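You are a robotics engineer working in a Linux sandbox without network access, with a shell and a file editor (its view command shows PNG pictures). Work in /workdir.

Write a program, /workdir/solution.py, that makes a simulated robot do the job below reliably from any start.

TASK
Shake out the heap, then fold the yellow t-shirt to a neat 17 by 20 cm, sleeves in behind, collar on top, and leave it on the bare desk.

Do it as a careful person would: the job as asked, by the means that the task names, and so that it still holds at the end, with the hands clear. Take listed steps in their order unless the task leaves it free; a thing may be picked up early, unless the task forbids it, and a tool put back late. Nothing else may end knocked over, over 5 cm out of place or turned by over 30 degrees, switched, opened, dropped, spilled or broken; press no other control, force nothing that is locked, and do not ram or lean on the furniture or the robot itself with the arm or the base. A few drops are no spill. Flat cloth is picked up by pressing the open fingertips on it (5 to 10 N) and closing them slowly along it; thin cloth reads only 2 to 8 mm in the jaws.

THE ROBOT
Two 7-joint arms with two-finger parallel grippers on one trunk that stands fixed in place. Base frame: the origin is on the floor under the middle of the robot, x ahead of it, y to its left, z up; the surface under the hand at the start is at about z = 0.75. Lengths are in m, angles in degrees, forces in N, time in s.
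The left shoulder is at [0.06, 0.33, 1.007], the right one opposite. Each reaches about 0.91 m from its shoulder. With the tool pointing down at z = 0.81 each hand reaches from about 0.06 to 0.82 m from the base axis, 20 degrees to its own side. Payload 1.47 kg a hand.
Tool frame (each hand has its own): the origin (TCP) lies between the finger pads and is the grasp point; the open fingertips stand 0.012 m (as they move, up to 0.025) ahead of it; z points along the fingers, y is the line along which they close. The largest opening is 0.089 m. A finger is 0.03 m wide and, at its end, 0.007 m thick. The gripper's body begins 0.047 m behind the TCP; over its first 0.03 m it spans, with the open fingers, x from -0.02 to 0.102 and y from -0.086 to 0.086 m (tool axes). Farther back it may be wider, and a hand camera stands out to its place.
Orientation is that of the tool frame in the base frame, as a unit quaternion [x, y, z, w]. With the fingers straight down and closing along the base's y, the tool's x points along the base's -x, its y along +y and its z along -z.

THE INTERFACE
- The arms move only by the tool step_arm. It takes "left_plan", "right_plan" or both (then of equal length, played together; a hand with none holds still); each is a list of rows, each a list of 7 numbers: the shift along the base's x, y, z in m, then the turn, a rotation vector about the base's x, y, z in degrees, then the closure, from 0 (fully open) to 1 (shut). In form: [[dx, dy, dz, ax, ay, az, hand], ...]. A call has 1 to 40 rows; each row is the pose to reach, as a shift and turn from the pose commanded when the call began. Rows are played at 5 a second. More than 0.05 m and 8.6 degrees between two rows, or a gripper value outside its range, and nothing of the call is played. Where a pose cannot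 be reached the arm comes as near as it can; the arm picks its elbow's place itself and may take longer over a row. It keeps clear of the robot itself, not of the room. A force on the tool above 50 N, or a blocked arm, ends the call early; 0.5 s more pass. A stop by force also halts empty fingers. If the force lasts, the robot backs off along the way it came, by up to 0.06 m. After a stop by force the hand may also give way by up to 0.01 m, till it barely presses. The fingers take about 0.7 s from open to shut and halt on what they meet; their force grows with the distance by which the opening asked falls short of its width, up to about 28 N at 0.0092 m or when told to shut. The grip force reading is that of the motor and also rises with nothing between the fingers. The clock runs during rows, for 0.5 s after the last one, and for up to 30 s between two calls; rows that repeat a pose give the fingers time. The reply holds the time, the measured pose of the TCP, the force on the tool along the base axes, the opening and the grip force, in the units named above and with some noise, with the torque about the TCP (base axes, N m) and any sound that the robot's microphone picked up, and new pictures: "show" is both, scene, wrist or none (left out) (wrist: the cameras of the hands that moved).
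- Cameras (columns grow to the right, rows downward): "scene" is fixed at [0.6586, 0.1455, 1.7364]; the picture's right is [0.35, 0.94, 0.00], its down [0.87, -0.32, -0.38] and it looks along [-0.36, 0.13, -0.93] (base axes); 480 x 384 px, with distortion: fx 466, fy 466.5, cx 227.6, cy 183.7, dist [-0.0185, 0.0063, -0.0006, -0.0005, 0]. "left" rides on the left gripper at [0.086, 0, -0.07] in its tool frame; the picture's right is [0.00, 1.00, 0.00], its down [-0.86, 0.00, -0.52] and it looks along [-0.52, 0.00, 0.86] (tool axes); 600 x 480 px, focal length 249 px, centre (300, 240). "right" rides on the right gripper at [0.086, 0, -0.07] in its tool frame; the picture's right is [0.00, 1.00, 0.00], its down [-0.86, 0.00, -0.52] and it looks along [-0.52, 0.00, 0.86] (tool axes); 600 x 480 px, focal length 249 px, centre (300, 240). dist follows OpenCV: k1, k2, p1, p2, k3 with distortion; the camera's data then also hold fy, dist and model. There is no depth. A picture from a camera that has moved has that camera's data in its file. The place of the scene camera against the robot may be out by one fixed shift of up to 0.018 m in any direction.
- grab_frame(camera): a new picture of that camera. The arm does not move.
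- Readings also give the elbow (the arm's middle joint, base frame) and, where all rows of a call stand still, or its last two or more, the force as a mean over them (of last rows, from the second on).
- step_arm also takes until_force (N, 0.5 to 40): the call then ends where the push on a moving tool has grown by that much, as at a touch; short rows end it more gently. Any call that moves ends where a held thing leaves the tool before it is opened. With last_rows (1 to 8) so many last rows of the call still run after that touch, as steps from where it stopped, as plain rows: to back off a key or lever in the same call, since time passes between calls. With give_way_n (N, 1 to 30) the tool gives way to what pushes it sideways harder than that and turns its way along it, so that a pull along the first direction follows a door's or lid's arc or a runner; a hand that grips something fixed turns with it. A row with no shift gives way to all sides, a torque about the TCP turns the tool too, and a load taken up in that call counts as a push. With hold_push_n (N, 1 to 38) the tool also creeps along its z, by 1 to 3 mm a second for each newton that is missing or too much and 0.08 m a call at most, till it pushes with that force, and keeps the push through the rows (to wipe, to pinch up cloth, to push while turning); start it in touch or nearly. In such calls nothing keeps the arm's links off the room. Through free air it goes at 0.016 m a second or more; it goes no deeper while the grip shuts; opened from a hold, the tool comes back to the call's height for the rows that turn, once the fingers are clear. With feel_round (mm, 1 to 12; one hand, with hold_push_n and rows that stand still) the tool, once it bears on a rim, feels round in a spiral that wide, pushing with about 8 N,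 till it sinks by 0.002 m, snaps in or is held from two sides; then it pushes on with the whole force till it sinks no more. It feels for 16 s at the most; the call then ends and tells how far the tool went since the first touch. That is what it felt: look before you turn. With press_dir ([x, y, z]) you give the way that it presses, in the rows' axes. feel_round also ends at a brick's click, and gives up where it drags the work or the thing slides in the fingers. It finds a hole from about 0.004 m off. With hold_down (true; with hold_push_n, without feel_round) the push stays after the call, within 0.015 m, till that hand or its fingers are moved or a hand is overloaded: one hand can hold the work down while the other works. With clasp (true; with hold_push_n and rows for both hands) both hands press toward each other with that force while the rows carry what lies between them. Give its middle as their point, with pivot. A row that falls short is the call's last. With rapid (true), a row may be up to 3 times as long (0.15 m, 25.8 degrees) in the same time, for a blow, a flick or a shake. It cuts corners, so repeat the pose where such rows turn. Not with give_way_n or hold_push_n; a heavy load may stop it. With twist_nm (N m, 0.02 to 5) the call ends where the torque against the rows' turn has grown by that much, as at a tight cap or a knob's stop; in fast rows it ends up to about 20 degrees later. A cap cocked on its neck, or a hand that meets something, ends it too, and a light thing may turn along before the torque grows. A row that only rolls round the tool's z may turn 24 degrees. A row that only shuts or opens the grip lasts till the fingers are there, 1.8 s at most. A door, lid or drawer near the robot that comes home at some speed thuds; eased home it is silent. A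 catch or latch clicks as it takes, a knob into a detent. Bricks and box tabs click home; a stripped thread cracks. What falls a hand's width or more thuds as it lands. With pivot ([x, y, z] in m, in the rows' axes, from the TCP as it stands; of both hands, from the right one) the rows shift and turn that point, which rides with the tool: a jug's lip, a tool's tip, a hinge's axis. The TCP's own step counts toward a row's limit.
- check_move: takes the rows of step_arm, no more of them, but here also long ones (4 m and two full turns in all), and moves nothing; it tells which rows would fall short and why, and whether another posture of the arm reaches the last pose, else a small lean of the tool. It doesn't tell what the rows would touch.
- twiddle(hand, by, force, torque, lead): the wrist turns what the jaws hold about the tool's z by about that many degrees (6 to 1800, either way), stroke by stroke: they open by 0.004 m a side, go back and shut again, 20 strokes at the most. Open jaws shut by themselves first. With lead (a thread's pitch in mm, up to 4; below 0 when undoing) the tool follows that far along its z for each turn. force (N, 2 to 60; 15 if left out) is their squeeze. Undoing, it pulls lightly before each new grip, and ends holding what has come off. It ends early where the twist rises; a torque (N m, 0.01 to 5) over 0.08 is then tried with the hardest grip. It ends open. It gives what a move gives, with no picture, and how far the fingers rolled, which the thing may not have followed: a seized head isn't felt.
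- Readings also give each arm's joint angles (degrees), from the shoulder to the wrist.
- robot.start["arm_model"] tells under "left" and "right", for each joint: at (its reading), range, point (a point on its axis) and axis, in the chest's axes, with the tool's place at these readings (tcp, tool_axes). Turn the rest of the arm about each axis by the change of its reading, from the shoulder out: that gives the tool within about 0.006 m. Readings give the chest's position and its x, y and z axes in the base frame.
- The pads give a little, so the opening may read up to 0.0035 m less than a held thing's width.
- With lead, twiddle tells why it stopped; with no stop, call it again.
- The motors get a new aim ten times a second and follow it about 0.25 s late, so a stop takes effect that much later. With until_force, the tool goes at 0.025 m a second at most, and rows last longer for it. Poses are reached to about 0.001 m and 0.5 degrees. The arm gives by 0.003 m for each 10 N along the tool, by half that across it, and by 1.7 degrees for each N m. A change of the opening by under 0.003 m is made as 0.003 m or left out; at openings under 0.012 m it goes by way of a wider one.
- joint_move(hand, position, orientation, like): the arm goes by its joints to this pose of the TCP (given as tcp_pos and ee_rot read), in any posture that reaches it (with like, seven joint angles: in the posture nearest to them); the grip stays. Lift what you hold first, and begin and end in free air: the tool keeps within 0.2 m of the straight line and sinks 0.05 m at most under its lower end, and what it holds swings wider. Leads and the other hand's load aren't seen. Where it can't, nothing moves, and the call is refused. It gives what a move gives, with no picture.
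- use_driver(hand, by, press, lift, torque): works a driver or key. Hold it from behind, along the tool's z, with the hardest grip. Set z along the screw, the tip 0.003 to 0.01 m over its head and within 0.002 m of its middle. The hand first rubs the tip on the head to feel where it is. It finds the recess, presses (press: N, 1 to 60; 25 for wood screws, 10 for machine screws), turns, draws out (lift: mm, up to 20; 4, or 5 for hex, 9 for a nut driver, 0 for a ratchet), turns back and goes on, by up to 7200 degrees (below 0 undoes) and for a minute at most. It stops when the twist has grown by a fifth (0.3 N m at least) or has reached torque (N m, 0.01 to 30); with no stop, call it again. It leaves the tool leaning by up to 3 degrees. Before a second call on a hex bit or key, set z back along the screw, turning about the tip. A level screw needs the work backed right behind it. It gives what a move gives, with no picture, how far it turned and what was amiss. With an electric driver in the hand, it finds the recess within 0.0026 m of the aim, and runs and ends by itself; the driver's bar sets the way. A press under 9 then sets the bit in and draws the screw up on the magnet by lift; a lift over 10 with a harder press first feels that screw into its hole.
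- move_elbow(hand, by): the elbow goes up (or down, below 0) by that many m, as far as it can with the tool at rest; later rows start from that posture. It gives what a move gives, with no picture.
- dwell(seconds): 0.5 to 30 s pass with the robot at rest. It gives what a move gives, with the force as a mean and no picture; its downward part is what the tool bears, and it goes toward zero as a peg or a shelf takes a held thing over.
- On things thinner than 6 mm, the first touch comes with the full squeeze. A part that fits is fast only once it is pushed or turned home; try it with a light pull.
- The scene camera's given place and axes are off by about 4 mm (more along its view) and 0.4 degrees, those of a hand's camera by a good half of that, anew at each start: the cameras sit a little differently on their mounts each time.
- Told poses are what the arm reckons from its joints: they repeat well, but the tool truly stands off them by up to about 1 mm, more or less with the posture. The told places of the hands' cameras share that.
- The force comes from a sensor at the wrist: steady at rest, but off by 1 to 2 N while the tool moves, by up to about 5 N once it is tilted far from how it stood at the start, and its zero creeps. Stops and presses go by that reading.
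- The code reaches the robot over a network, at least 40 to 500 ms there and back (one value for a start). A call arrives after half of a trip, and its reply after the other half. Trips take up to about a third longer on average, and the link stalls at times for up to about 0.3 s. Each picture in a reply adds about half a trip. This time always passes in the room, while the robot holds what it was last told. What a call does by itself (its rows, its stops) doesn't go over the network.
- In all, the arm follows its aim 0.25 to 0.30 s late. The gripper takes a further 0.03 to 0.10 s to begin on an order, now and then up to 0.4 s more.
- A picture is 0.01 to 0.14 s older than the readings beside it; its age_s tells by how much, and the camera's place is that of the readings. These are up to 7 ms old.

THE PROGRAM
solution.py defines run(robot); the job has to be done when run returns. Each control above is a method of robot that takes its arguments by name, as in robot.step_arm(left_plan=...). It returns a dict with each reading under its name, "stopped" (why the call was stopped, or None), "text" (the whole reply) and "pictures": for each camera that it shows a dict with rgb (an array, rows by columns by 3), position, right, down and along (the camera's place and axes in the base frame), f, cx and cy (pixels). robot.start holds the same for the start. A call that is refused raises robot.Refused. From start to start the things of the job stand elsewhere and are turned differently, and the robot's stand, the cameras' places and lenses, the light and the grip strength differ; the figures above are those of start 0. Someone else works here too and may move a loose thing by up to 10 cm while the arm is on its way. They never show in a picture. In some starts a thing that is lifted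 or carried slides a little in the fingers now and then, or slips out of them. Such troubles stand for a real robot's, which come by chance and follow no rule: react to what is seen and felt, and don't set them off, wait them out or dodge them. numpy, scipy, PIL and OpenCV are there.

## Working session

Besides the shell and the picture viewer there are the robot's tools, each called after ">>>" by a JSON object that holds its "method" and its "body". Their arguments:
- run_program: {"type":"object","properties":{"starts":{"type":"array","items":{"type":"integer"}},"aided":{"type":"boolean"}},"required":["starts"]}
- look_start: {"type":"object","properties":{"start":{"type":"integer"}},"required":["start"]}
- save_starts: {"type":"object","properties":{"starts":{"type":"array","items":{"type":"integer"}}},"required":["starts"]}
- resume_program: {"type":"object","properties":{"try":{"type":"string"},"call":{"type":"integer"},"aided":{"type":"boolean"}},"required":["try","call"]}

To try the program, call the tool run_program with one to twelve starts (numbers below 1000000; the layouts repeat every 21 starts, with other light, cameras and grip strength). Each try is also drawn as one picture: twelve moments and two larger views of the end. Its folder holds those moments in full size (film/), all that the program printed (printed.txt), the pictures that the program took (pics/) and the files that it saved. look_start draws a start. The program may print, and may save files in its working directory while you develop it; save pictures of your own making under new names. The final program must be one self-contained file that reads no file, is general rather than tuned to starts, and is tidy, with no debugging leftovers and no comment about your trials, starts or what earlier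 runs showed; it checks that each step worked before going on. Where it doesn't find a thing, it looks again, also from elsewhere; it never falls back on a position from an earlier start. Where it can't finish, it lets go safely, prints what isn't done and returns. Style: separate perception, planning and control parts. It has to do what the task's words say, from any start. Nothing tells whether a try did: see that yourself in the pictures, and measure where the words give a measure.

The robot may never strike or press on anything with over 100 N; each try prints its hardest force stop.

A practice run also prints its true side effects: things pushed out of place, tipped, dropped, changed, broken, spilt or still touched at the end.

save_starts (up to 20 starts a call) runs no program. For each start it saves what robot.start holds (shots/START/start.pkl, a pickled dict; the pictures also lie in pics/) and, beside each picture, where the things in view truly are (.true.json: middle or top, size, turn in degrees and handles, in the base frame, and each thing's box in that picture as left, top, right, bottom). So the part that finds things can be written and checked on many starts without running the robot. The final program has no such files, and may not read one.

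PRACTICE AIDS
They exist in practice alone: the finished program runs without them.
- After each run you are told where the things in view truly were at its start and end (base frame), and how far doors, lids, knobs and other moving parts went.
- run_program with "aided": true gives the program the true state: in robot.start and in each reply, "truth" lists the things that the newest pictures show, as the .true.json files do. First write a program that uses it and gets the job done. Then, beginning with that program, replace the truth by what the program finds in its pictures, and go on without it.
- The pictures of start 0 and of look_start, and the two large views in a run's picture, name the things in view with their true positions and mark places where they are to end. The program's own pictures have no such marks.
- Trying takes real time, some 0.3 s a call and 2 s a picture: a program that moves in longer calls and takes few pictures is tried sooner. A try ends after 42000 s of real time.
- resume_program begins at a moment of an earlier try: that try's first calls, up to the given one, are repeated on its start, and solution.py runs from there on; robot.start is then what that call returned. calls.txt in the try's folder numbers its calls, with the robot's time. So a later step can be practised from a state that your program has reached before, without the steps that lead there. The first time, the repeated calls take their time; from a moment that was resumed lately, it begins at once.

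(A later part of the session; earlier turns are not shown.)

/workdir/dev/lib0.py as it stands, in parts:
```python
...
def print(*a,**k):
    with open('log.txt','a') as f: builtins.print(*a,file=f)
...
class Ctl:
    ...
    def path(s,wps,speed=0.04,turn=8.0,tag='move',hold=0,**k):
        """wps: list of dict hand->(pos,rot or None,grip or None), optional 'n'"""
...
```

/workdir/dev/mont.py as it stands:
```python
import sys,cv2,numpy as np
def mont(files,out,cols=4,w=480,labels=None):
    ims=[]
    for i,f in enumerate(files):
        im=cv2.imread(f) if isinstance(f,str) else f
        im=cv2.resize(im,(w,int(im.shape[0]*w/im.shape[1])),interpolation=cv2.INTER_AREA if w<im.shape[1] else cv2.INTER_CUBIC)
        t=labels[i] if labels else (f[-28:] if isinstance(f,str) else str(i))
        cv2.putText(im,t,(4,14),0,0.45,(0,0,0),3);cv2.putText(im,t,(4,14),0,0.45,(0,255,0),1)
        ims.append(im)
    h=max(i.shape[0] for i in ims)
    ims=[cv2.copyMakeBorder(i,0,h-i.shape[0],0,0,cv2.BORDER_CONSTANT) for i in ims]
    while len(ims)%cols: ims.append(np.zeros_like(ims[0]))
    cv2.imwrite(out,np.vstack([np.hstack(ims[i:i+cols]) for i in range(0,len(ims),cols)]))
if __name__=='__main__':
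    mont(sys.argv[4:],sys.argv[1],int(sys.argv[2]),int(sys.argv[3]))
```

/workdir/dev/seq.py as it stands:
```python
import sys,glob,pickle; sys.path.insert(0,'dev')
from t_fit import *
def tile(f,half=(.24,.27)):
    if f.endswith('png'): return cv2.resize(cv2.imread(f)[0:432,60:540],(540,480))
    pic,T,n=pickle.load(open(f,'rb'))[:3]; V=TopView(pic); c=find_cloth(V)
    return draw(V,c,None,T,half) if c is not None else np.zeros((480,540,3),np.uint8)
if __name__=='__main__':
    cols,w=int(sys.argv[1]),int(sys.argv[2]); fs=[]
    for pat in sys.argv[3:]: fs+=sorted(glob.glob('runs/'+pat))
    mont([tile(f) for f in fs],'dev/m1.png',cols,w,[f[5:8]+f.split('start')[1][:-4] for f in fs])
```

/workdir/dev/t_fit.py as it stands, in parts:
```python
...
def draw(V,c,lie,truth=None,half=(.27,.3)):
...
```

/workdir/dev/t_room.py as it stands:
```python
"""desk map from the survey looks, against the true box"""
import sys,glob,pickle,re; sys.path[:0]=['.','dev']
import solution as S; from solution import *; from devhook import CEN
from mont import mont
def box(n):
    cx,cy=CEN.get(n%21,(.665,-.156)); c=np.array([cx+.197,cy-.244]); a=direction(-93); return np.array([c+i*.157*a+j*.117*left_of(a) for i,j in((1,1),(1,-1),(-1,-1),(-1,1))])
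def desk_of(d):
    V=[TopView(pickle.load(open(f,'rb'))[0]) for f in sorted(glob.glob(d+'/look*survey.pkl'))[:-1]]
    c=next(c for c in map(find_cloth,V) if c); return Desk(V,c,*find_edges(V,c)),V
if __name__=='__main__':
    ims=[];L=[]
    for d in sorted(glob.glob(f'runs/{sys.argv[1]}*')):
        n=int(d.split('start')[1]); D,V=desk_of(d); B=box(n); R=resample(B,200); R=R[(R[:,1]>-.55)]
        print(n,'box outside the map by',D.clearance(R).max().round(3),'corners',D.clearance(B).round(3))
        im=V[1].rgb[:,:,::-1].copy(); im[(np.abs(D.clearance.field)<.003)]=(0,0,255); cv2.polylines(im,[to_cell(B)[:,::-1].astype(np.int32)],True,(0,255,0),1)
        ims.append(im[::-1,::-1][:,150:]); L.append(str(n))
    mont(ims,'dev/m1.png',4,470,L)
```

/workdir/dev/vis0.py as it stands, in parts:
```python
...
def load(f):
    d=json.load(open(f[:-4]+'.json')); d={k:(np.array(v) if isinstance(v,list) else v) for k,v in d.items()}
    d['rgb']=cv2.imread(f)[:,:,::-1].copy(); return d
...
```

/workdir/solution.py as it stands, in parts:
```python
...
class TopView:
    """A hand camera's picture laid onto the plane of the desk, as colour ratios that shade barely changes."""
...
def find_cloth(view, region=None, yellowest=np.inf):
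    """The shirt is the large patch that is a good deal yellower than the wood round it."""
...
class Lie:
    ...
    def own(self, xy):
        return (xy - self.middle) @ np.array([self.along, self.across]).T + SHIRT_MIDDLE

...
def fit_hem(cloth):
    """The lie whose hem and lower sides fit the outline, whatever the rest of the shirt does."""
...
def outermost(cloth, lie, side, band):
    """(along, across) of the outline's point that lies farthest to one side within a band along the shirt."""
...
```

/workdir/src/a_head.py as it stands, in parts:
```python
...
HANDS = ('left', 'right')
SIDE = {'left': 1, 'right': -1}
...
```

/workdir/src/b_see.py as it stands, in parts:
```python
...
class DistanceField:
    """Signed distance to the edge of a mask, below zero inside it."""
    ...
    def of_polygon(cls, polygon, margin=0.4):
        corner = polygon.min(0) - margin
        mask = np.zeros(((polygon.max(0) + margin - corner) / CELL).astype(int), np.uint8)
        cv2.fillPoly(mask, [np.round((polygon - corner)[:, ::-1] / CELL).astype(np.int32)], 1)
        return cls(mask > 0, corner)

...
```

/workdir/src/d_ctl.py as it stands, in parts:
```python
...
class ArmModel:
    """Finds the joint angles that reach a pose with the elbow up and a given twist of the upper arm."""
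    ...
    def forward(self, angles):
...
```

```bash
cd /workdir; cat dev/packs.py; cat dev/fake.py; python dev/packs.py 030 300
```

```text
import sys,glob,pickle,re; sys.path.insert(0,'dev')
from seq import *
def packs(runs):
  for d in sorted(sum([glob.glob(f'runs/{r}*') for r in runs.split(',')],[])):
    for f in sorted(glob.glob(d+'/look*.pkl')):
        if not re.search('_(X|F|survey)',f): continue
        pic,T,n=pickle.load(open(f,'rb'))[:3]
        if not T or not .22<T['lies_open']<.36 or T['top_z']>.83 or ('survey' in f and d[5:8] in('018','026','027')): continue
        c=find_cloth(TopView(pic,.012))
        if c is None or not c.whole: continue
        yield f[5:8]+' '+f.split('start')[1].replace('look','')[:6],c,T
def size(T):
    k=np.array(T['corners'])[:,:2]; s=np.linalg.norm(k-np.roll(k,1,0),axis=1); return s
if __name__=='__main__':
    ims=[];L=[]
    for name,c,T in packs(sys.argv[1]):
        p=Package(c,Lie([*c.centre,np.pi]))
        print(name,'top',T['top_z'],'neck',T['neck'][2],'open',T['lies_open'],size(T).round(3),np.round([p.width,p.length,p.fullness],3),p.collar_on_top)
        ims.append(cv2.resize(draw(c.view,c,None,T,(.125,.125)),None,fx=2,fy=2,interpolation=cv2.INTER_CUBIC)); L.append(name+' %d'%(1e3*T['neck'][2]-750))
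    w=int(sys.argv[2]); mont(ims,'dev/m1.png',min(len(ims),1900//w),w,L)
"""kinematic stand-in for the robot with a painted desk, to catch slips of the pen and reach faults"""
import pickle,numpy as np,cv2,sys,os
from scipy.spatial.transform import Rotation as Rot
sys.path.insert(0,'/workdir'); sys.path.insert(0,'/workdir/dev')
import solution as S
CEN={0:(.515,.094),1:(.515,-.106),3:(.665,-.156),5:(.465,.244),7:(.615,.094),8:(.415,.194),10:(.715,-.106),11:(.515,.294),13:(.565,.144),14:(.515,-.006),15:(.565,-.056),17:(.665,-.056),18:(.565,-.106)}
class Fake:
    class Refused(Exception): pass
    def __init__(s,n):
        s.start=pickle.load(open(f'/workdir/shots/{n}/start.pkl','rb')); s.r=dict(s.start); s.c=np.array(CEN[n]); s.M={h:S.ArmModel(s.start,h) for h in S.HANDS}
        s.poly=s.c+(-.06,.46)+.08*np.array([S.direction(a)*(1+.3*(i%2)) for i,a in enumerate(range(0,360,36))]); s.faults=[]; s.neck=[0,0,0]; s.ink=None
    def _set(s,h,p,R,g=None):
        s.r[h+'_tcp_pos']=list(p); s.r[h+'_ee_rot']=list(R.as_quat())
        if g is not None: s.r[h+'_gripper_width']=max(.003,.089*(1-g))
    def _out(s,stop=None):
        s.r=dict(s.r,stopped=stop,text='',truth=[dict(name='yellow t-shirt',neck=s.neck,own_corners=[[0,0,0]]*4)]); return dict(s.r)
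    def _q(s,h):
        class P: tcp=np.array(s.r[h+'_tcp_pos']); rotation=Rot.from_quat(s.r[h+'_ee_rot'])
        q=s.M[h].posture(P,0); t=s.M[h].forward(np.radians(q))[0]; s.r[h+'_joint angles']=list(q); return np.linalg.norm(t-P.tcp)
    def joint_move(s,hand,position,orientation,like): s._set(hand,position,Rot.from_quat(orientation)); s._q(hand); s.r['time_s']+=4.3; return s._out()
    def check_move(s,**k): return dict(text='')
    def dwell(s,seconds): s.r['time_s']+=seconds; return s._out()
    def step_arm(s,rapid=False,**k):
        for h in S.HANDS:
            rows=k.get(h+'_plan')
            if not rows: continue
            assert 1<=len(rows)<=40; n=len(rows); R=np.array(rows); m=3 if rapid else 1
            a=np.vstack([np.zeros(3),R[:,:3]]); Q=Rot.from_rotvec(np.vstack([np.zeros(3),R[:,3:6]]),degrees=True)
            assert np.linalg.norm(np.diff(a,axis=0),axis=1).max()<=.05*m+1e-9,('step',np.linalg.norm(np.diff(a,axis=0),axis=1).max())
            assert np.degrees((Q[1:]*Q[:-1].inv()).magnitude()).max()<=8.6*m,'turn'
            p0,R0=np.array(s.r[h+'_tcp_pos']),Rot.from_quat(s.r[h+'_ee_rot'])
            for i in sorted({*range(1,n,4),n}):
                s._set(h,p0+a[i],Q[i]*R0,R[i-1,6]); e=s._q(h)
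                if e>.004 and abs(Rot.from_quat(s.r[h+'_ee_rot']).apply([1,0,0])[0]+1)>.01: s.faults.append((h,(p0+a[i]).round(2),round(e,3)))
        s.r['time_s']+=.2*n+.8
        return s._out('touch' if 'until_force' in k else None)
    def grab_frame(s,camera):
        if camera=='scene': return dict(s._out(),pictures={camera:dict(rgb=np.zeros((9,9,3),np.uint8))})
        R=Rot.from_quat(s.r[camera+'_ee_rot']); p=dict(position=s.r[camera+'_tcp_pos']+R.apply([.086,0,-.07]),right=R.apply([0,1,0]),down=R.apply([-.857,0,-.515]),along=R.apply([-.515,0,.857]),f=249.,cx=300.,cy=240.)
        im=np.full((480,600,3),(120,110,100),np.uint8)
        def poly(P,c):
            u,v=S.pixel_of(p,np.c_[P,np.full(len(P),.752)]); cv2.fillPoly(im,[np.clip(np.c_[u,v],-2e4,2e4).astype(np.int32)],c)
        def rect(a,b,c,d,col): poly(s.c+np.array([(a,c),(b,c),(b,d),(a,d)]),col)
        rect(-.223,.223,-.63,.64,(170,140,85)); rect(.077,.31,-.4,-.087,(200,200,200)); rect(-.2,0,-.6,-.41,(80,110,160)); [poly(q,(180,140,55)) for q in (s.poly if isinstance(s.poly,list) else [s.poly])]
        if s.ink is not None: poly(s.ink,(60,120,170))
        p['rgb']=im; return dict(s._out(),pictures={camera:p})
030 651/30 top 0.793 neck 0.763 open 0.28 [0.184 0.168 0.173 0.168] [0.174 0.194 0.948] False
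030 651/31 top 0.78 neck 0.764 open 0.29 [0.186 0.178 0.173 0.169] [0.179 0.195 0.945] False
030 651/32 top 0.779 neck 0.763 open 0.29 [0.179 0.174 0.172 0.189] [0.182 0.197 0.923] False
030 651/33 top 0.778 neck 0.763 open 0.29 [0.18  0.172 0.172 0.189] [0.182 0.197 0.919] False
030 651/34 top 0.778 neck 0.763 open 0.29 [0.18  0.172 0.172 0.189] [0.182 0.197 0.916] False
030 653/18 top 0.792 neck 0.763 open 0.28 [0.178 0.182 0.177 0.159] [0.195 0.185 0.891] True
030 653/19 top 0.789 neck 0.757 open 0.29 [0.178 0.178 0.178 0.158] [0.194 0.186 0.908] True
030 653/20 top 0.78 neck 0.756 open 0.3 [0.179 0.18  0.181 0.158] [0.198 0.188 0.909] True
030 653/21 top 0.78 neck 0.756 open 0.3 [0.179 0.18  0.181 0.158] [0.2   0.188 0.897] True
030 653/33 top 0.805 neck 0.787 open 0.29 [0.168 0.192 0.185 0.169] [0.185 0.196 0.897] True
030 653/34 top 0.791 neck 0.759 open 0.29 [0.17  0.191 0.187 0.17 ] [0.188 0.2   0.903] True
030 653/35 top 0.779 neck 0.758 open 0.31 [0.171 0.2   0.189 0.169] [0.196 0.204 0.877] True
030 653/36 top 0.779 neck 0.758 open 0.31 [0.171 0.2   0.189 0.169] [0.197 0.204 0.871] True
030 654/17 top 0.794 neck 0.761 open 0.29 [0.184 0.154 0.187 0.159] [0.168 0.198 0.915] True
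030 654/18 top 0.785 neck 0.758 open 0.29 [0.188 0.156 0.19  0.157] [0.166 0.202 0.932] True
030 654/19 top 0.785 neck 0.758 open 0.29 [0.188 0.156 0.19  0.157] [0.168 0.203 0.915] True
030 654/33 top 0.8 neck 0.762 open 0.27 [0.173 0.147 0.177 0.17 ] [0.176 0.184 0.904] True
030 654/34 top 0.789 neck 0.756 open 0.28 [0.175 0.147 0.179 0.168] [0.178 0.189 0.899] True
030 656/17 top 0.8 neck 0.775 open 0.27 [0.179 0.156 0.171 0.168] [0.182 0.188 0.891] True
030 656/18 top 0.786 neck 0.758 open 0.28 [0.183 0.157 0.178 0.168] [0.188 0.194 0.881] True
030 658/15 top 0.797 neck 0.771 open 0.26 [0.178 0.171 0.152 0.161] [0.172 0.184 0.923] True
030 658/16 top 0.783 neck 0.758 open 0.28 [0.178 0.18  0.158 0.16 ] [0.183 0.187 0.914] True
030 659/18 top 0.812 neck 0.796 open 0.29 [0.184 0.157 0.176 0.173] [0.19  0.188 0.915] False
030 659/19 top 0.787 neck 0.762 open 0.3 [0.179 0.171 0.177 0.172] [0.19  0.192 0.93 ] False
030 659/20 top 0.788 neck 0.762 open 0.3 [0.179 0.173 0.179 0.171] [0.192 0.19  0.937] False
030 659/21 top 0.787 neck 0.76 open 0.3 [0.175 0.176 0.174 0.176] [0.194 0.192 0.899] True
030 659/22 top 0.787 neck 0.76 open 0.3 [0.175 0.176 0.174 0.176] [0.196 0.19  0.9  ] False
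030 661/18 top 0.793 neck 0.756 open 0.29 [0.181 0.182 0.162 0.184] [0.184 0.191 0.92 ] True
030 661/33 top 0.797 neck 0.771 open 0.26 [0.194 0.135 0.177 0.156] [0.165 0.198 0.882] True
030 661/34 top 0.783 neck 0.761 open 0.27 [0.2   0.135 0.179 0.157] [0.169 0.2   0.887] False
030 661/35 top 0.78 neck 0.763 open 0.27 [0.201 0.136 0.179 0.158] [0.171 0.202 0.884] False
030 661/36 top 0.78 neck 0.762 open 0.27 [0.201 0.136 0.179 0.157] [0.17  0.202 0.887] False
030 661/37 top 0.78 neck 0.762 open 0.27 [0.201 0.136 0.179 0.157] [0.17  0.203 0.884] False
030 662/23 top 0.799 neck 0.756 open 0.3 [0.186 0.167 0.179 0.184] [0.193 0.19  0.938] True
030 662/24 top 0.784 neck 0.756 open 0.3 [0.182 0.176 0.181 0.183] [0.197 0.204 0.902] True
030 662/25 top 0.784 neck 0.756 open 0.3 [0.182 0.176 0.181 0.183] [0.193 0.224 0.864] True
030 664/15 top 0.799 neck 0.763 open 0.27 [0.158 0.155 0.167 0.179] [0.185 0.188 0.888] True
030 664/16 top 0.784 neck 0.76 open 0.28 [0.153 0.164 0.158 0.192] [0.195 0.193 0.868] True
030 664/17 top 0.784 neck 0.76 open 0.28 [0.153 0.164 0.158 0.192] [0.195 0.193 0.867] True
030 664/31 top 0.798 neck 0.77 open 0.25 [0.185 0.159 0.161 0.158] [0.172 0.191 0.898] True
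030 664/32 top 0.782 neck 0.762 open 0.26 [0.153 0.168 0.157 0.187] [0.175 0.191 0.912] True
030 665/14 top 0.794 neck 0.762 open 0.26 [0.175 0.158 0.181 0.16 ] [0.167 0.188 0.933] True
030 665/15 top 0.779 neck 0.758 open 0.26 [0.179 0.169 0.178 0.157] [0.171 0.19  0.933] True
030 665/16 top 0.779 neck 0.758 open 0.26 [0.179 0.169 0.178 0.157] [0.171 0.188 0.935] True
030 665/29 top 0.791 neck 0.765 open 0.26 [0.171 0.164 0.175 0.161] [0.19  0.183 0.862] True
030 665/30 top 0.781 neck 0.757 open 0.27 [0.176 0.163 0.177 0.16 ] [0.187 0.19  0.877] True
030 667/14 top 0.794 neck 0.759 open 0.28 [0.182 0.176 0.173 0.161] [0.178 0.187 0.921] False
030 667/15 top 0.782 neck 0.756 open 0.29 [0.178 0.179 0.181 0.165] [0.181 0.19  0.919] False
030 667/16 top 0.78 neck 0.756 open 0.29 [0.179 0.179 0.18  0.166] [0.181 0.193 0.913] True
030 670/16 top 0.8 neck 0.783 open 0.27 [0.179 0.145 0.164 0.174] [0.177 0.19  0.885] False
030 670/17 top 0.783 neck 0.766 open 0.28 [0.161 0.169 0.171 0.17 ] [0.179 0.188 0.926] True
```

View /workdir/dev/m1.png

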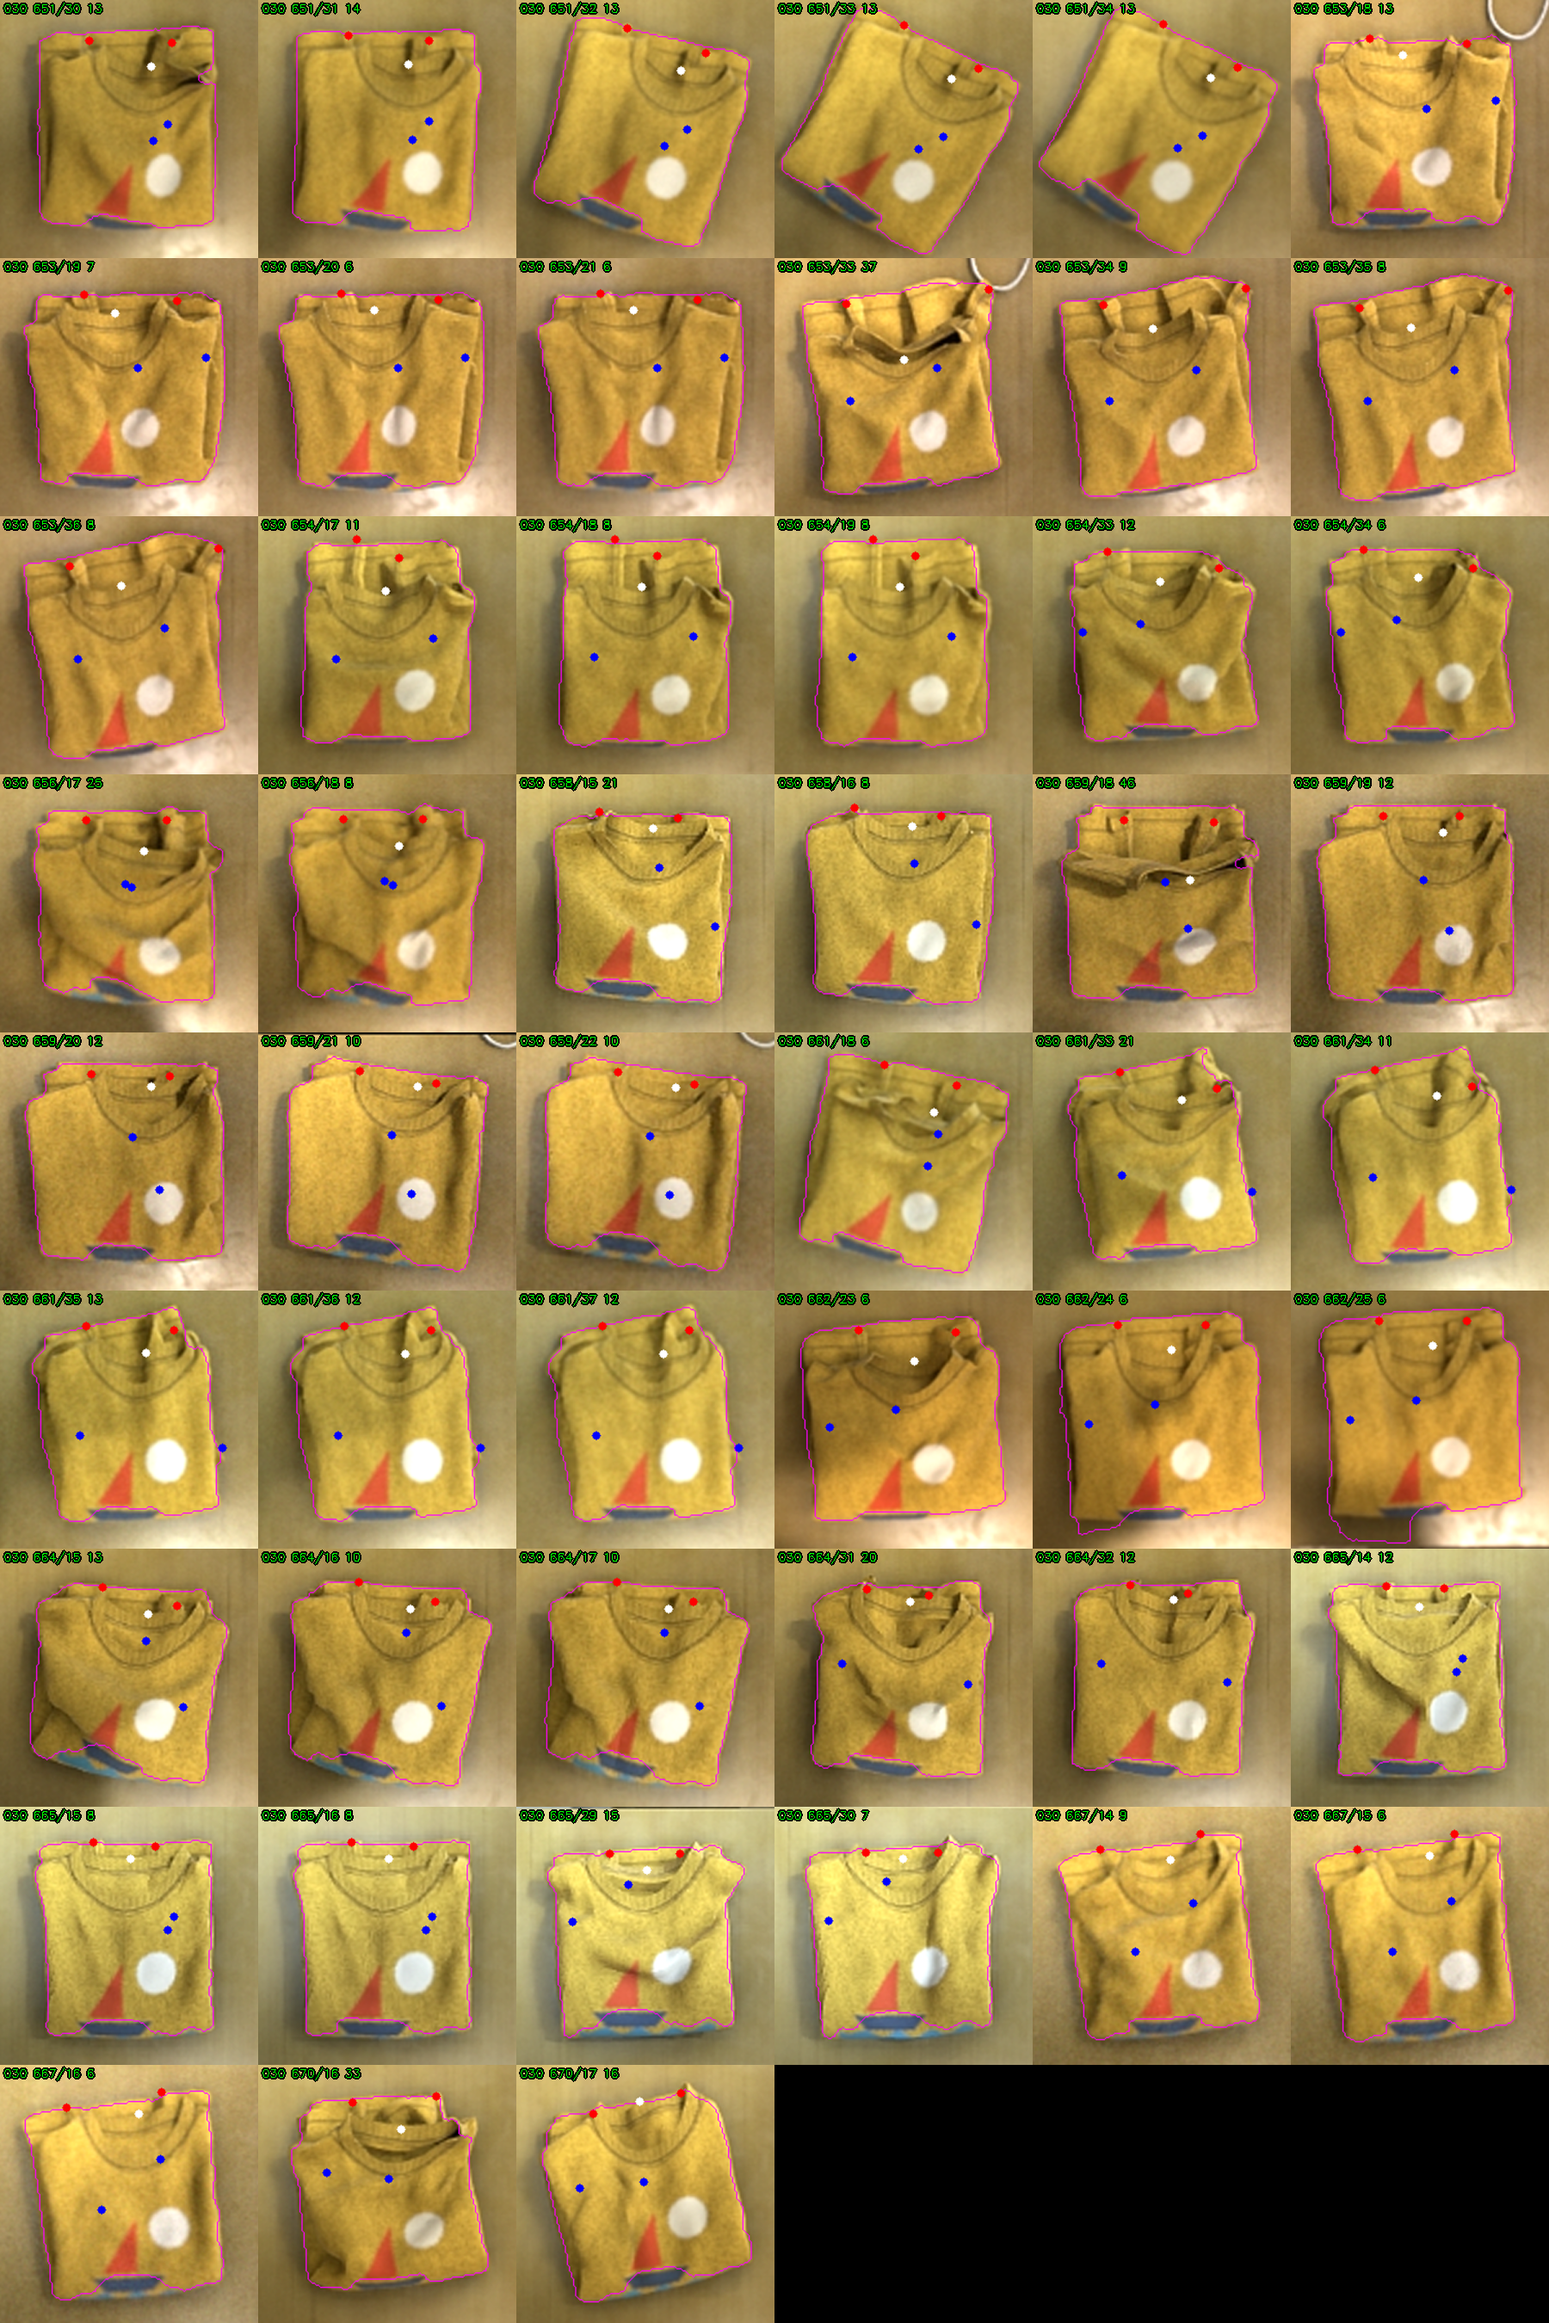

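```bash
cd /workdir; cat > dev/t_asym.py <<'E'
"""edges of the narrow shirt from its true middle line (neck), at the last look before the cross fold"""
import sys,glob,pickle,re; sys.path[:0]=['.','dev']
from solution import *
rows=[]
for d in sorted(sum([glob.glob(f'runs/{r}*') for r in sys.argv[1].split(',')],[])):
    F=sorted(glob.glob(d+'/look*.pkl'))
    for i,f in enumerate(F[:-1]):
        if '_F' in f and '_X' in F[i+1]:
            j=i
            while '_F' in F[j]: j-=1
            p0,T0,_=pickle.load(open(F[j],'rb')); c0=find_cloth(TopView(p0)); h=fit_hem(c0)
            n0=h.own(np.array(T0['neck'][:2])); sl=[outermost(c0,h,s,(.235,.26))[1] for s in(-1,1)]
            pic,T,n=pickle.load(open(f,'rb')); c=find_cloth(TopView(pic)); o=h.own(c.points); nk=h.own(np.array(T['neck'][:2]))
            e=np.array([np.percentile(o[np.abs(o[:,0]-q)<.006,1],[0,100]) for q in(.04,.16,.25,.31)])
            r=np.r_[n0[1],sl,nk[1],e.ravel()]*1e3; rows.append(r)
            print(d[5:8],d[-3:],int(d[-3:])%21,'\t neck0 %3.0f sleeves %3.0f %3.0f | neck %3.0f | '%tuple(r[:4]),*['%4.0f/%3.0f'%tuple(x) for x in r[4:].reshape(-1,2)])
print(np.mean(rows,0).round(),np.std(rows,0).round(),sep='\n')
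E
python dev/t_asym.py 030; python dev/t_asym.py 027 | tail -2
```

```text
030 651 0 	 neck0  16 sleeves 207 185 | neck  21 |   -99/ 73  -84/ 80  -83/ 86  -80/ 88
030 653 2 	 neck0   1 sleeves 163 161 | neck   4 |   -85/ 87  -88/ 90  -83/ 95  -89/ 99
030 653 2 	 neck0  10 sleeves 208 220 | neck  22 |   -76/ 50  -80/ 84  -76/ 90  -77/ 93
030 654 3 	 neck0  -6 sleeves 167 169 | neck  -5 |   -92/ 56  -91/ 73  -90/ 83  -87/ 83
030 654 3 	 neck0   6 sleeves 157 160 | neck  17 |  -106/ 45  -89/ 80  -85/ 95  -81/104
030 656 5 	 neck0  20 sleeves 198 158 | neck  13 |   -86/ 80  -85/ 85  -82/ 92  -89/ 97
030 658 7 	 neck0   8 sleeves 173 221 | neck   8 |   -78/ 78  -78/ 80  -81/ 83  -89/ 83
030 659 8 	 neck0  35 sleeves 188 191 | neck  33 |   -95/ 75  -92/ 90  -90/ 91  -86/ 96
030 661 10 	 neck0   0 sleeves 204 147 | neck  -4 |   -80/ 99  -80/ 94  -84/ 78  -93/ 84
030 661 10 	 neck0  15 sleeves 169 167 | neck  39 |  -110/ 52  -86/ 78  -71/ 93  -63/101
030 662 11 	 neck0   4 sleeves 164 158 | neck  13 |  -109/ 67  -95/ 89  -92/ 96  -97/ 99
030 664 13 	 neck0  12 sleeves 202 164 | neck  16 |   -92/ 64  -93/ 89  -84/ 90  -94/ 94
030 664 13 	 neck0  16 sleeves 188 176 | neck  18 |   -94/ 74  -83/ 85  -82/ 94  -81/ 99
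030 665 14 	 neck0  15 sleeves 202 222 | neck  13 |   -86/ 74  -79/ 83  -78/ 90  -81/ 89
030 665 14 	 neck0  10 sleeves 168 204 | neck  10 |   -80/ 78  -76/ 82  -84/ 86  -89/ 97
030 667 16 	 neck0  18 sleeves 196 234 | neck  17 |   -91/ 71  -80/ 84  -80/ 88  -86/ 84
030 670 19 	 neck0   7 sleeves 165 216 | neck  12 |   -99/ 60  -89/ 78  -91/ 88  -95/ 90
[ 11. 184. 185.  14. -92.  70. -85.  84. -83.  89. -86.  93.]
[ 9. 18. 27. 11. 10. 14.  6.  5.  5.  5.  8.  7.]
[  7. 196. 211.   9. -86.  66. -82.  78. -82.  85. -85.  85.]
[ 5. 16. 18.  4. 13.  6.  6.  2.  4.  3.  8.  4.]
```

```bash
cd /workdir; cat dev/seq.py | head -40; cat > dev/opens.py <<'E'
"""open states just before the side folds"""
import sys,glob,pickle,re; sys.path[:0]=['.','dev']
from seq import *
def opens(runs):
  for d in sorted(sum([glob.glob(f'runs/{r}*') for r in runs.split(',')],[])):
    F=sorted(glob.glob(d+'/look*.pkl'))
    for i,f in enumerate(F[:-1]):
        if '_F' not in f and '_F' in F[i+1]:
            p,T,_=pickle.load(open(f,'rb')); c=find_cloth(TopView(p)); yield d[5:8]+' '+d[-3:]+' L%d'%(int(d[-3:])%21),c,T
if __name__=='__main__':
    ims=[];L=[]
    for name,c,T in opens(sys.argv[1]):
        ims.append(draw(c.view,c,fit_hem(c),T,(.24,.27))); L.append(name)
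    w=int(sys.argv[2]); mont(ims,'dev/m1.png',1900//w,w,L)
E
python dev/opens.py 030 370
```

```text
import sys,glob,pickle; sys.path.insert(0,'dev')
from t_fit import *
def tile(f,half=(.24,.27)):
    if f.endswith('png'): return cv2.resize(cv2.imread(f)[0:432,60:540],(540,480))
    pic,T,n=pickle.load(open(f,'rb'))[:3]; V=TopView(pic); c=find_cloth(V)
    return draw(V,c,None,T,half) if c is not None else np.zeros((480,540,3),np.uint8)
if __name__=='__main__':
    cols,w=int(sys.argv[1]),int(sys.argv[2]); fs=[]
    for pat in sys.argv[3:]: fs+=sorted(glob.glob('runs/'+pat))
    mont([tile(f) for f in fs],'dev/m1.png',cols,w,[f[5:8]+f.split('start')[1][:-4] for f in fs])
```

View /workdir/dev/m1.png

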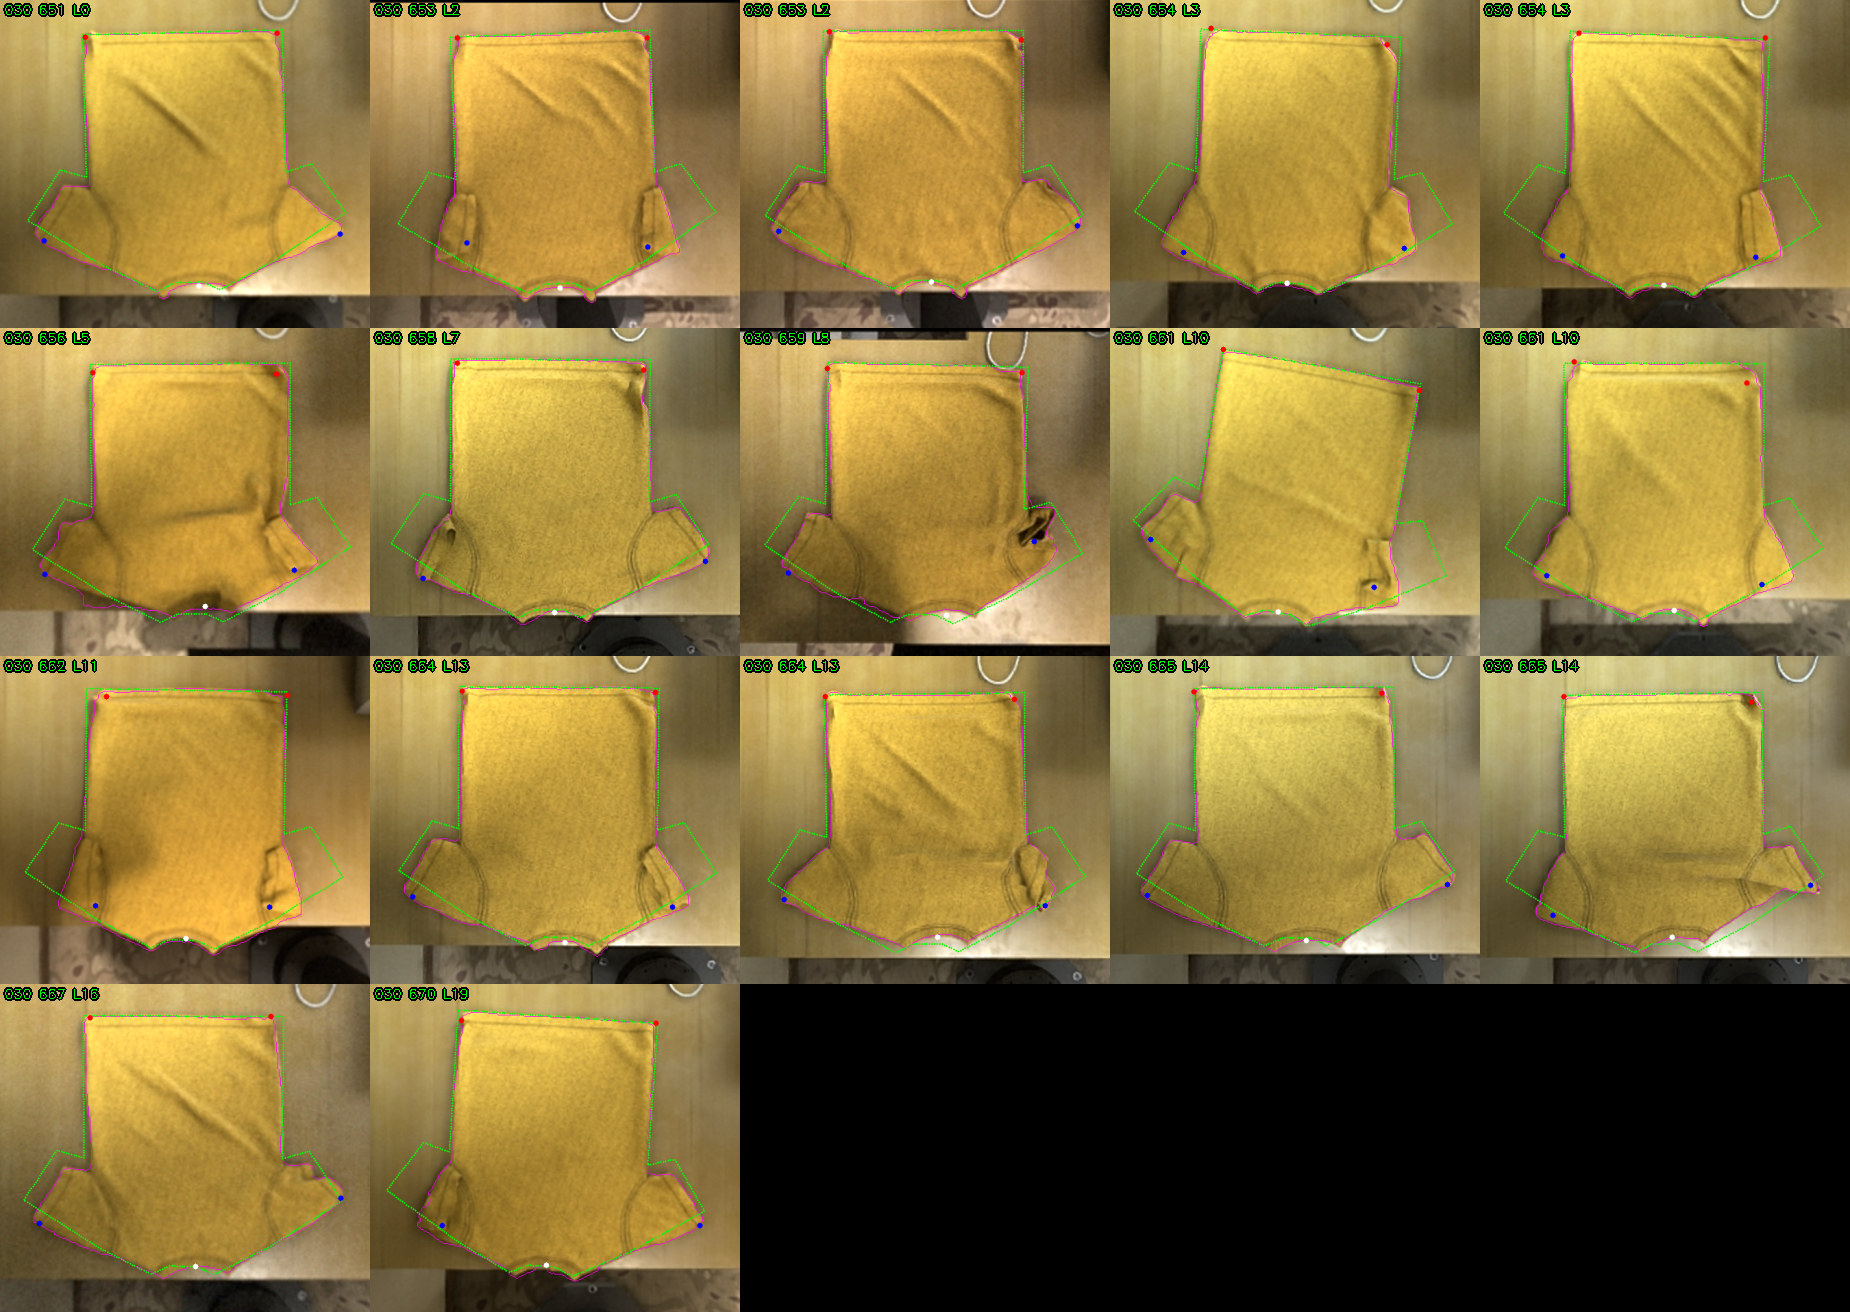

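```bash
cd /workdir; cat > dev/t_clear.py <<'E'
"""least gap of the arms' sphere model to the true box (right) and wall (left), at the ends of calls"""
import sys; sys.path[:0]=['.','dev']
from t_room import *
st=pickle.load(open('shots/0/start.pkl','rb')); M={h:ArmModel(st,h) for h in HANDS}
BALLS=np.array([(0,y,z,r) for z,half,r in((.005,.02,.022),(-.03,.048,.028),(-.06,.06,.028),(-.105,.015,.045)) for y in(-half,half)]+[(0,0,z,.045) for z in(-.07,-.16,-.21,-.255)]+[(.09,0,-.08,.028),(.07,0,-.125,.025)])
def parts(h,q):
    tcp,R,P,A=M[h].forward(np.radians(q)); w=P[5]; back=A[4]*np.sign(A[4]@(P[3]-w)); s=A[5]*np.sign(M[h].forward(np.radians([0,0,0,100,0,80,0]))[3][5][1])*SIDE[h]
    return dict(hand=(tcp+BALLS[:,:3]@R.T,BALLS[:,3]),fore=(w+np.outer([0,.06,.12,.18],back),.045),plate=(w+.07*s+np.outer([0,.05,.1],back),.03),elbow=(P[3:4],.055)),R
if __name__=='__main__':
  for d in sorted(sum([glob.glob(f'runs/{r}*') for r in sys.argv[1].split(',')],[])):
    n=int(d.split('start')[1]); F=DistanceField.of_polygon(box(n),1.0); out={}; wall=CEN.get(n%21,(.665,-.156))[1]+.64
    for l in open(d+'/log.txt'):
      for h in HANDS:
        m=re.match(r'#(\d+) \S+ t=(\S+) (\S+) .*'+h[0]+r':(\[.*?\]).*?q(\[.*?\])',l)
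        if not m: continue
        q=eval(m[5]); B,R=parts(h,q)
        for k,(p,r) in B.items():
            g=(np.hypot(np.maximum(0,F(p)),np.maximum(0,p[:,2]-.9))-r).min()
            if h=='right' and k!='elbow': out.setdefault(k,[]).append((round(g*1e3),round(float(m[2])),m[3].split('/')[0][:9],q[2],round(np.degrees(np.arccos(-R[2,2])))))
            if h=='left': out.setdefault('Lwall',[]).append((round((wall-p[:,1]-r).min()*1e3),round(float(m[2])),k)); out.setdefault('Lbox',[]).append((round(g*1e3),round(float(m[2]))))
    print(d[5:8],n,n%21,*[k+':'+','.join(map(str,min(v))) for k,v in sorted(out.items())])
E
python dev/t_clear.py 027,030; grep -h -B1 "TEXT" runs/030_start665/log.txt | grep -v "^--" | grep -B1 -iE "lean|forearm|struck|block" | cut -c1-330 | head
```

```text
027 630 0 Lbox:110,209 Lwall:78,18,hand fore:63,250,lay_over,30,43 hand:62,250,lay_over,30,43 plate:21,250,lay_over,30,43
027 632 2 Lbox:126,161 Lwall:46,23,plate fore:112,267,draw_out,24,1 hand:52,280,run,22,1 plate:100,267,draw_out,24,1
027 634 4 Lbox:113,156 Lwall:58,17,plate fore:81,257,lay_over,22,48 hand:41,257,lay_over,22,48 plate:66,257,lay_over,22,48
027 635 5 Lbox:111,228 Lwall:72,20,hand fore:37,139,pinch,12,50 hand:17,271,lay_over,50,54 plate:-5,143,draw_out,12,50
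027 637 7 Lbox:142,126 Lwall:91,18,hand fore:77,272,run,7,50 hand:34,251,draw_out,3,52 plate:40,272,run,7,50
027 638 8 Lbox:161,174 Lwall:64,19,hand fore:42,246,draw_out,-3,27 hand:32,218,run,-5,1 plate:31,246,draw_out,-3,27
027 640 10 Lbox:110,260 Lwall:38,85,hand fore:101,308,lay_over,37,56 hand:29,308,lay_over,37,56 plate:102,181,run,9,45
027 641 11 Lbox:54,226 Lwall:111,21,hand fore:70,136,pinch,29,50 hand:-2,164,draw_out,-3,60 plate:27,140,draw_out,29,50
027 643 13 Lbox:126,93 Lwall:89,20,hand fore:71,304,run,5,45 hand:32,307,draw_out,7,45 plate:33,304,run,5,45
027 644 14 Lbox:164,157 Lwall:61,230,plate fore:105,226,lay_over,33,37 hand:56,45,pinch,23,1 plate:52,226,lay_over,33,37
027 646 16 Lbox:248,97 Lwall:93,20,plate fore:118,145,run,18,24 hand:76,343,run,0,1 plate:82,145,run,18,24
027 649 19 Lbox:123,248 Lwall:52,25,plate fore:85,281,lay_over,-17,37 hand:-28,141,run,7,17 plate:77,281,lay_over,-17,37
030 651 0 Lbox:116,682 Lwall:72,18,hand fore:59,256,draw_out,6,30 hand:29,608,draw_out,16,2 plate:30,262,run,7,30
030 653 2 Lbox:72,575 Lwall:49,20,plate fore:116,196,run,24,1 hand:50,475,draw_out,14,1 plate:78,306,lay_over,4,21
030 654 3 Lbox:76,467 Lwall:48,38,plate fore:87,314,lay_over,18,52 hand:33,314,lay_over,18,52 plate:82,314,lay_over,18,52
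030 656 5 Lbox:87,210 Lwall:70,17,hand fore:39,123,pinch,10,50 hand:35,127,draw_out,9,51 plate:-6,135,run,12,52
030 658 7 Lbox:88,220 Lwall:102,315,hand fore:95,147,draw_out,1,54 hand:55,51,shake_out,8,23 plate:58,147,draw_out,1,54
030 659 8 Lbox:95,226 Lwall:66,20,hand fore:22,155,run,0,32 hand:10,126,pinch,-4,16 plate:20,155,run,0,32
030 661 10 Lbox:75,334 Lwall:90,45,plate fore:122,209,run,9,39 hand:33,556,pinch,16,15 plate:97,209,run,9,39
030 662 11 Lbox:57,422 Lwall:112,17,hand fore:86,363,run,2,53 hand:-15,46,pinch,1,27 plate:42,363,run,2,53
030 664 13 Lbox:68,212 Lwall:91,20,hand fore:52,549,draw_out,8,49 hand:30,549,draw_out,8,49 plate:11,549,draw_out,8,49
030 665 14 Lbox:99,369 Lwall:57,141,hand fore:39,576,lay_over,33,54 hand:40,46,shake_out,21,1 plate:-1,576,lay_over,33,54
030 667 16 Lbox:146,154 Lwall:65,225,plate fore:60,222,lay_over,43,55 hand:45,222,lay_over,43,55 plate:37,222,lay_over,43,55
030 670 19 Lbox:184,162 Lwall:35,263,plate fore:99,260,lay_over,19,55 hand:52,260,lay_over,19,55 plate:90,262,lay_over,24,63
#299 [6727] t=576.3 lay_over/let_go/move l:[0.6838, 0.3682, 0.8044] F[-0.1, 0.7, -0.2] w0.0221 g0.0 q[-9, 43, -1, 84, 25, 58, 69] r:[0.6717, 0.1906, 0.8001] F[0.1, -0.3, -0.6] w0.0215 g0.1 q[17, 75, 33, 49, 28, 41, -90]
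   TEXT ['the right forearm leant on something, up to 46 N', 'stopped in row 3 (right hand): the arm was blocked (forearm on something outside); the commanded pose is now the measured one']
```

```bash
cd /workdir; grep -l "move_elbow" runs/*/calls.txt dev/*.py dev/*/*.py 2>/dev/null | head; sed -n '/STEP fold_across 5/,/PACKAGE/p' runs/030_start665/log.txt | grep "r:" | head -14 | sed -E 's/l:.* r:/r:/; s/F\[[^]]*\]//' | cut -c1-170; python - <<'E'
import pickle,numpy as np
st=pickle.load(open('shots/0/start.pkl','rb')); m=st['arm_model']['right']
for k in m: print(k,np.round(m[k],3).tolist())
E
```

```text
#289 [6555] t=557.7 fold_across/travel/move r:[0.3533, 0.1477, 0.8891]  w0.0888 g0.0 q[45, 13, 11, 120, 18, 32, -51]
#290 [6556] t=559.3 pinch/travel/move r:[0.3525, 0.1965, 0.8043]  w0.038 g0.0 q[48, 29, 12, 113, 14, 22, -47]
#292 [6581] t=563.1 fold_across/pinch/move r:[0.3526, 0.1972, 0.7814]  w0.038 g0.1 q[48, 32, 12, 113, 14, 19, -47]
#293 [6614] t=566.4 fold/fold_across/pinch r:[0.3548, 0.1994, 0.7815]  w0.0135 g0.7 q[48, 32, 12, 112, 14, 19, -46]
#294 [6627] t=567.4 fold/fold_across/pinch r:[0.3521, 0.1979, 0.7818]  w0.0036 g3.1 q[48, 32, 12, 113, 14, 19, -47]
#295 [6651] t=569.7 fold/fold_across/move r:[0.4306, 0.2005, 0.9211]  w0.0023 g26.5 q[42, 26, 12, 95, 11, 44, -48]
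#297 [6697] t=573.6 fold_across/lay_over/move r:[0.637, 0.1983, 0.8008]  w0.0023 g26.5 q[23, 66, 24, 58, 24, 39, -79]
#298 [6713] t=574.9 lay_over/let_go/move r:[0.637, 0.1983, 0.8009]  w0.0215 g0.1 q[23, 66, 24, 58, 24, 39, -79]
#299 [6727] t=576.3 lay_over/let_go/move r:[0.6717, 0.1906, 0.8001]  w0.0215 g0.1 q[17, 75, 33, 49, 28, 41, -90]
#300 [6740] t=578.4 lay_over/let_go/move r:[0.6716, 0.1878, 0.8654]  w0.0215 g0.2 q[10, 71, 42, 57, 35, 40, -98]
#301 [6742] t=580.6 fold/fold_across/move r:[0.6731, 0.1378, 0.9765]  w0.0215 g0.1 q[1, 56, 44, 67, 36, 45, -93]
#302 [6745] t=585.8 view/travel/move r:[0.3464, -0.3602, 1.1027]  w0.0888 g0.0 q[-44, -50, 21, 134, 21, 86, -29]
#322 [6945] t=625.8 view/travel/move r:[0.3459, -0.3594, 1.1039]  w0.0888 g0.0 q[-44, -50, 21, 133, 21, 86, -29]
at [40.69, 17.81, 5.85, 80.07, -1.78, 82.31, -133.5]
range [[-175.0, 175.0], [-116.0, 118.0], [-175.0, 175.0], [-3.0, 181.0], [-175.0, 175.0], [-95.0, 178.0], [-175.0, 175.0]]
point [[0.06, -0.33, 0.0], [0.06, -0.33, 0.0], [0.128, -0.272, 0.279], [0.162, -0.235, 0.263], [0.405, 0.017, 0.293], [0.405, 0.017, 0.293], [0.457, 0.072, 0.196]]
axis [[0.0, 0.0, 1.0], [-0.652, 0.758, 0.0], [0.232, 0.2, 0.952], [-0.722, 0.691, 0.031], [0.682, 0.719, -0.136], [-0.726, 0.688, 0.0], [-0.002, -0.001, -1.0]]Traceback (most recent call last):
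  File "<stdin>", line 3, in <module>
    return _wrapfunc(a, 'round', decimals=decimals, out=out)
    return _wrapit(obj, method, *args, **kwds)
    result = getattr(arr, method)(*args, **kwds)
numpy._core._exceptions._UFuncOutputCastingError: Cannot cast ufunc 'multiply' output from dtype('float64') to dtype('bool') with casting rule 'same_kind'
```

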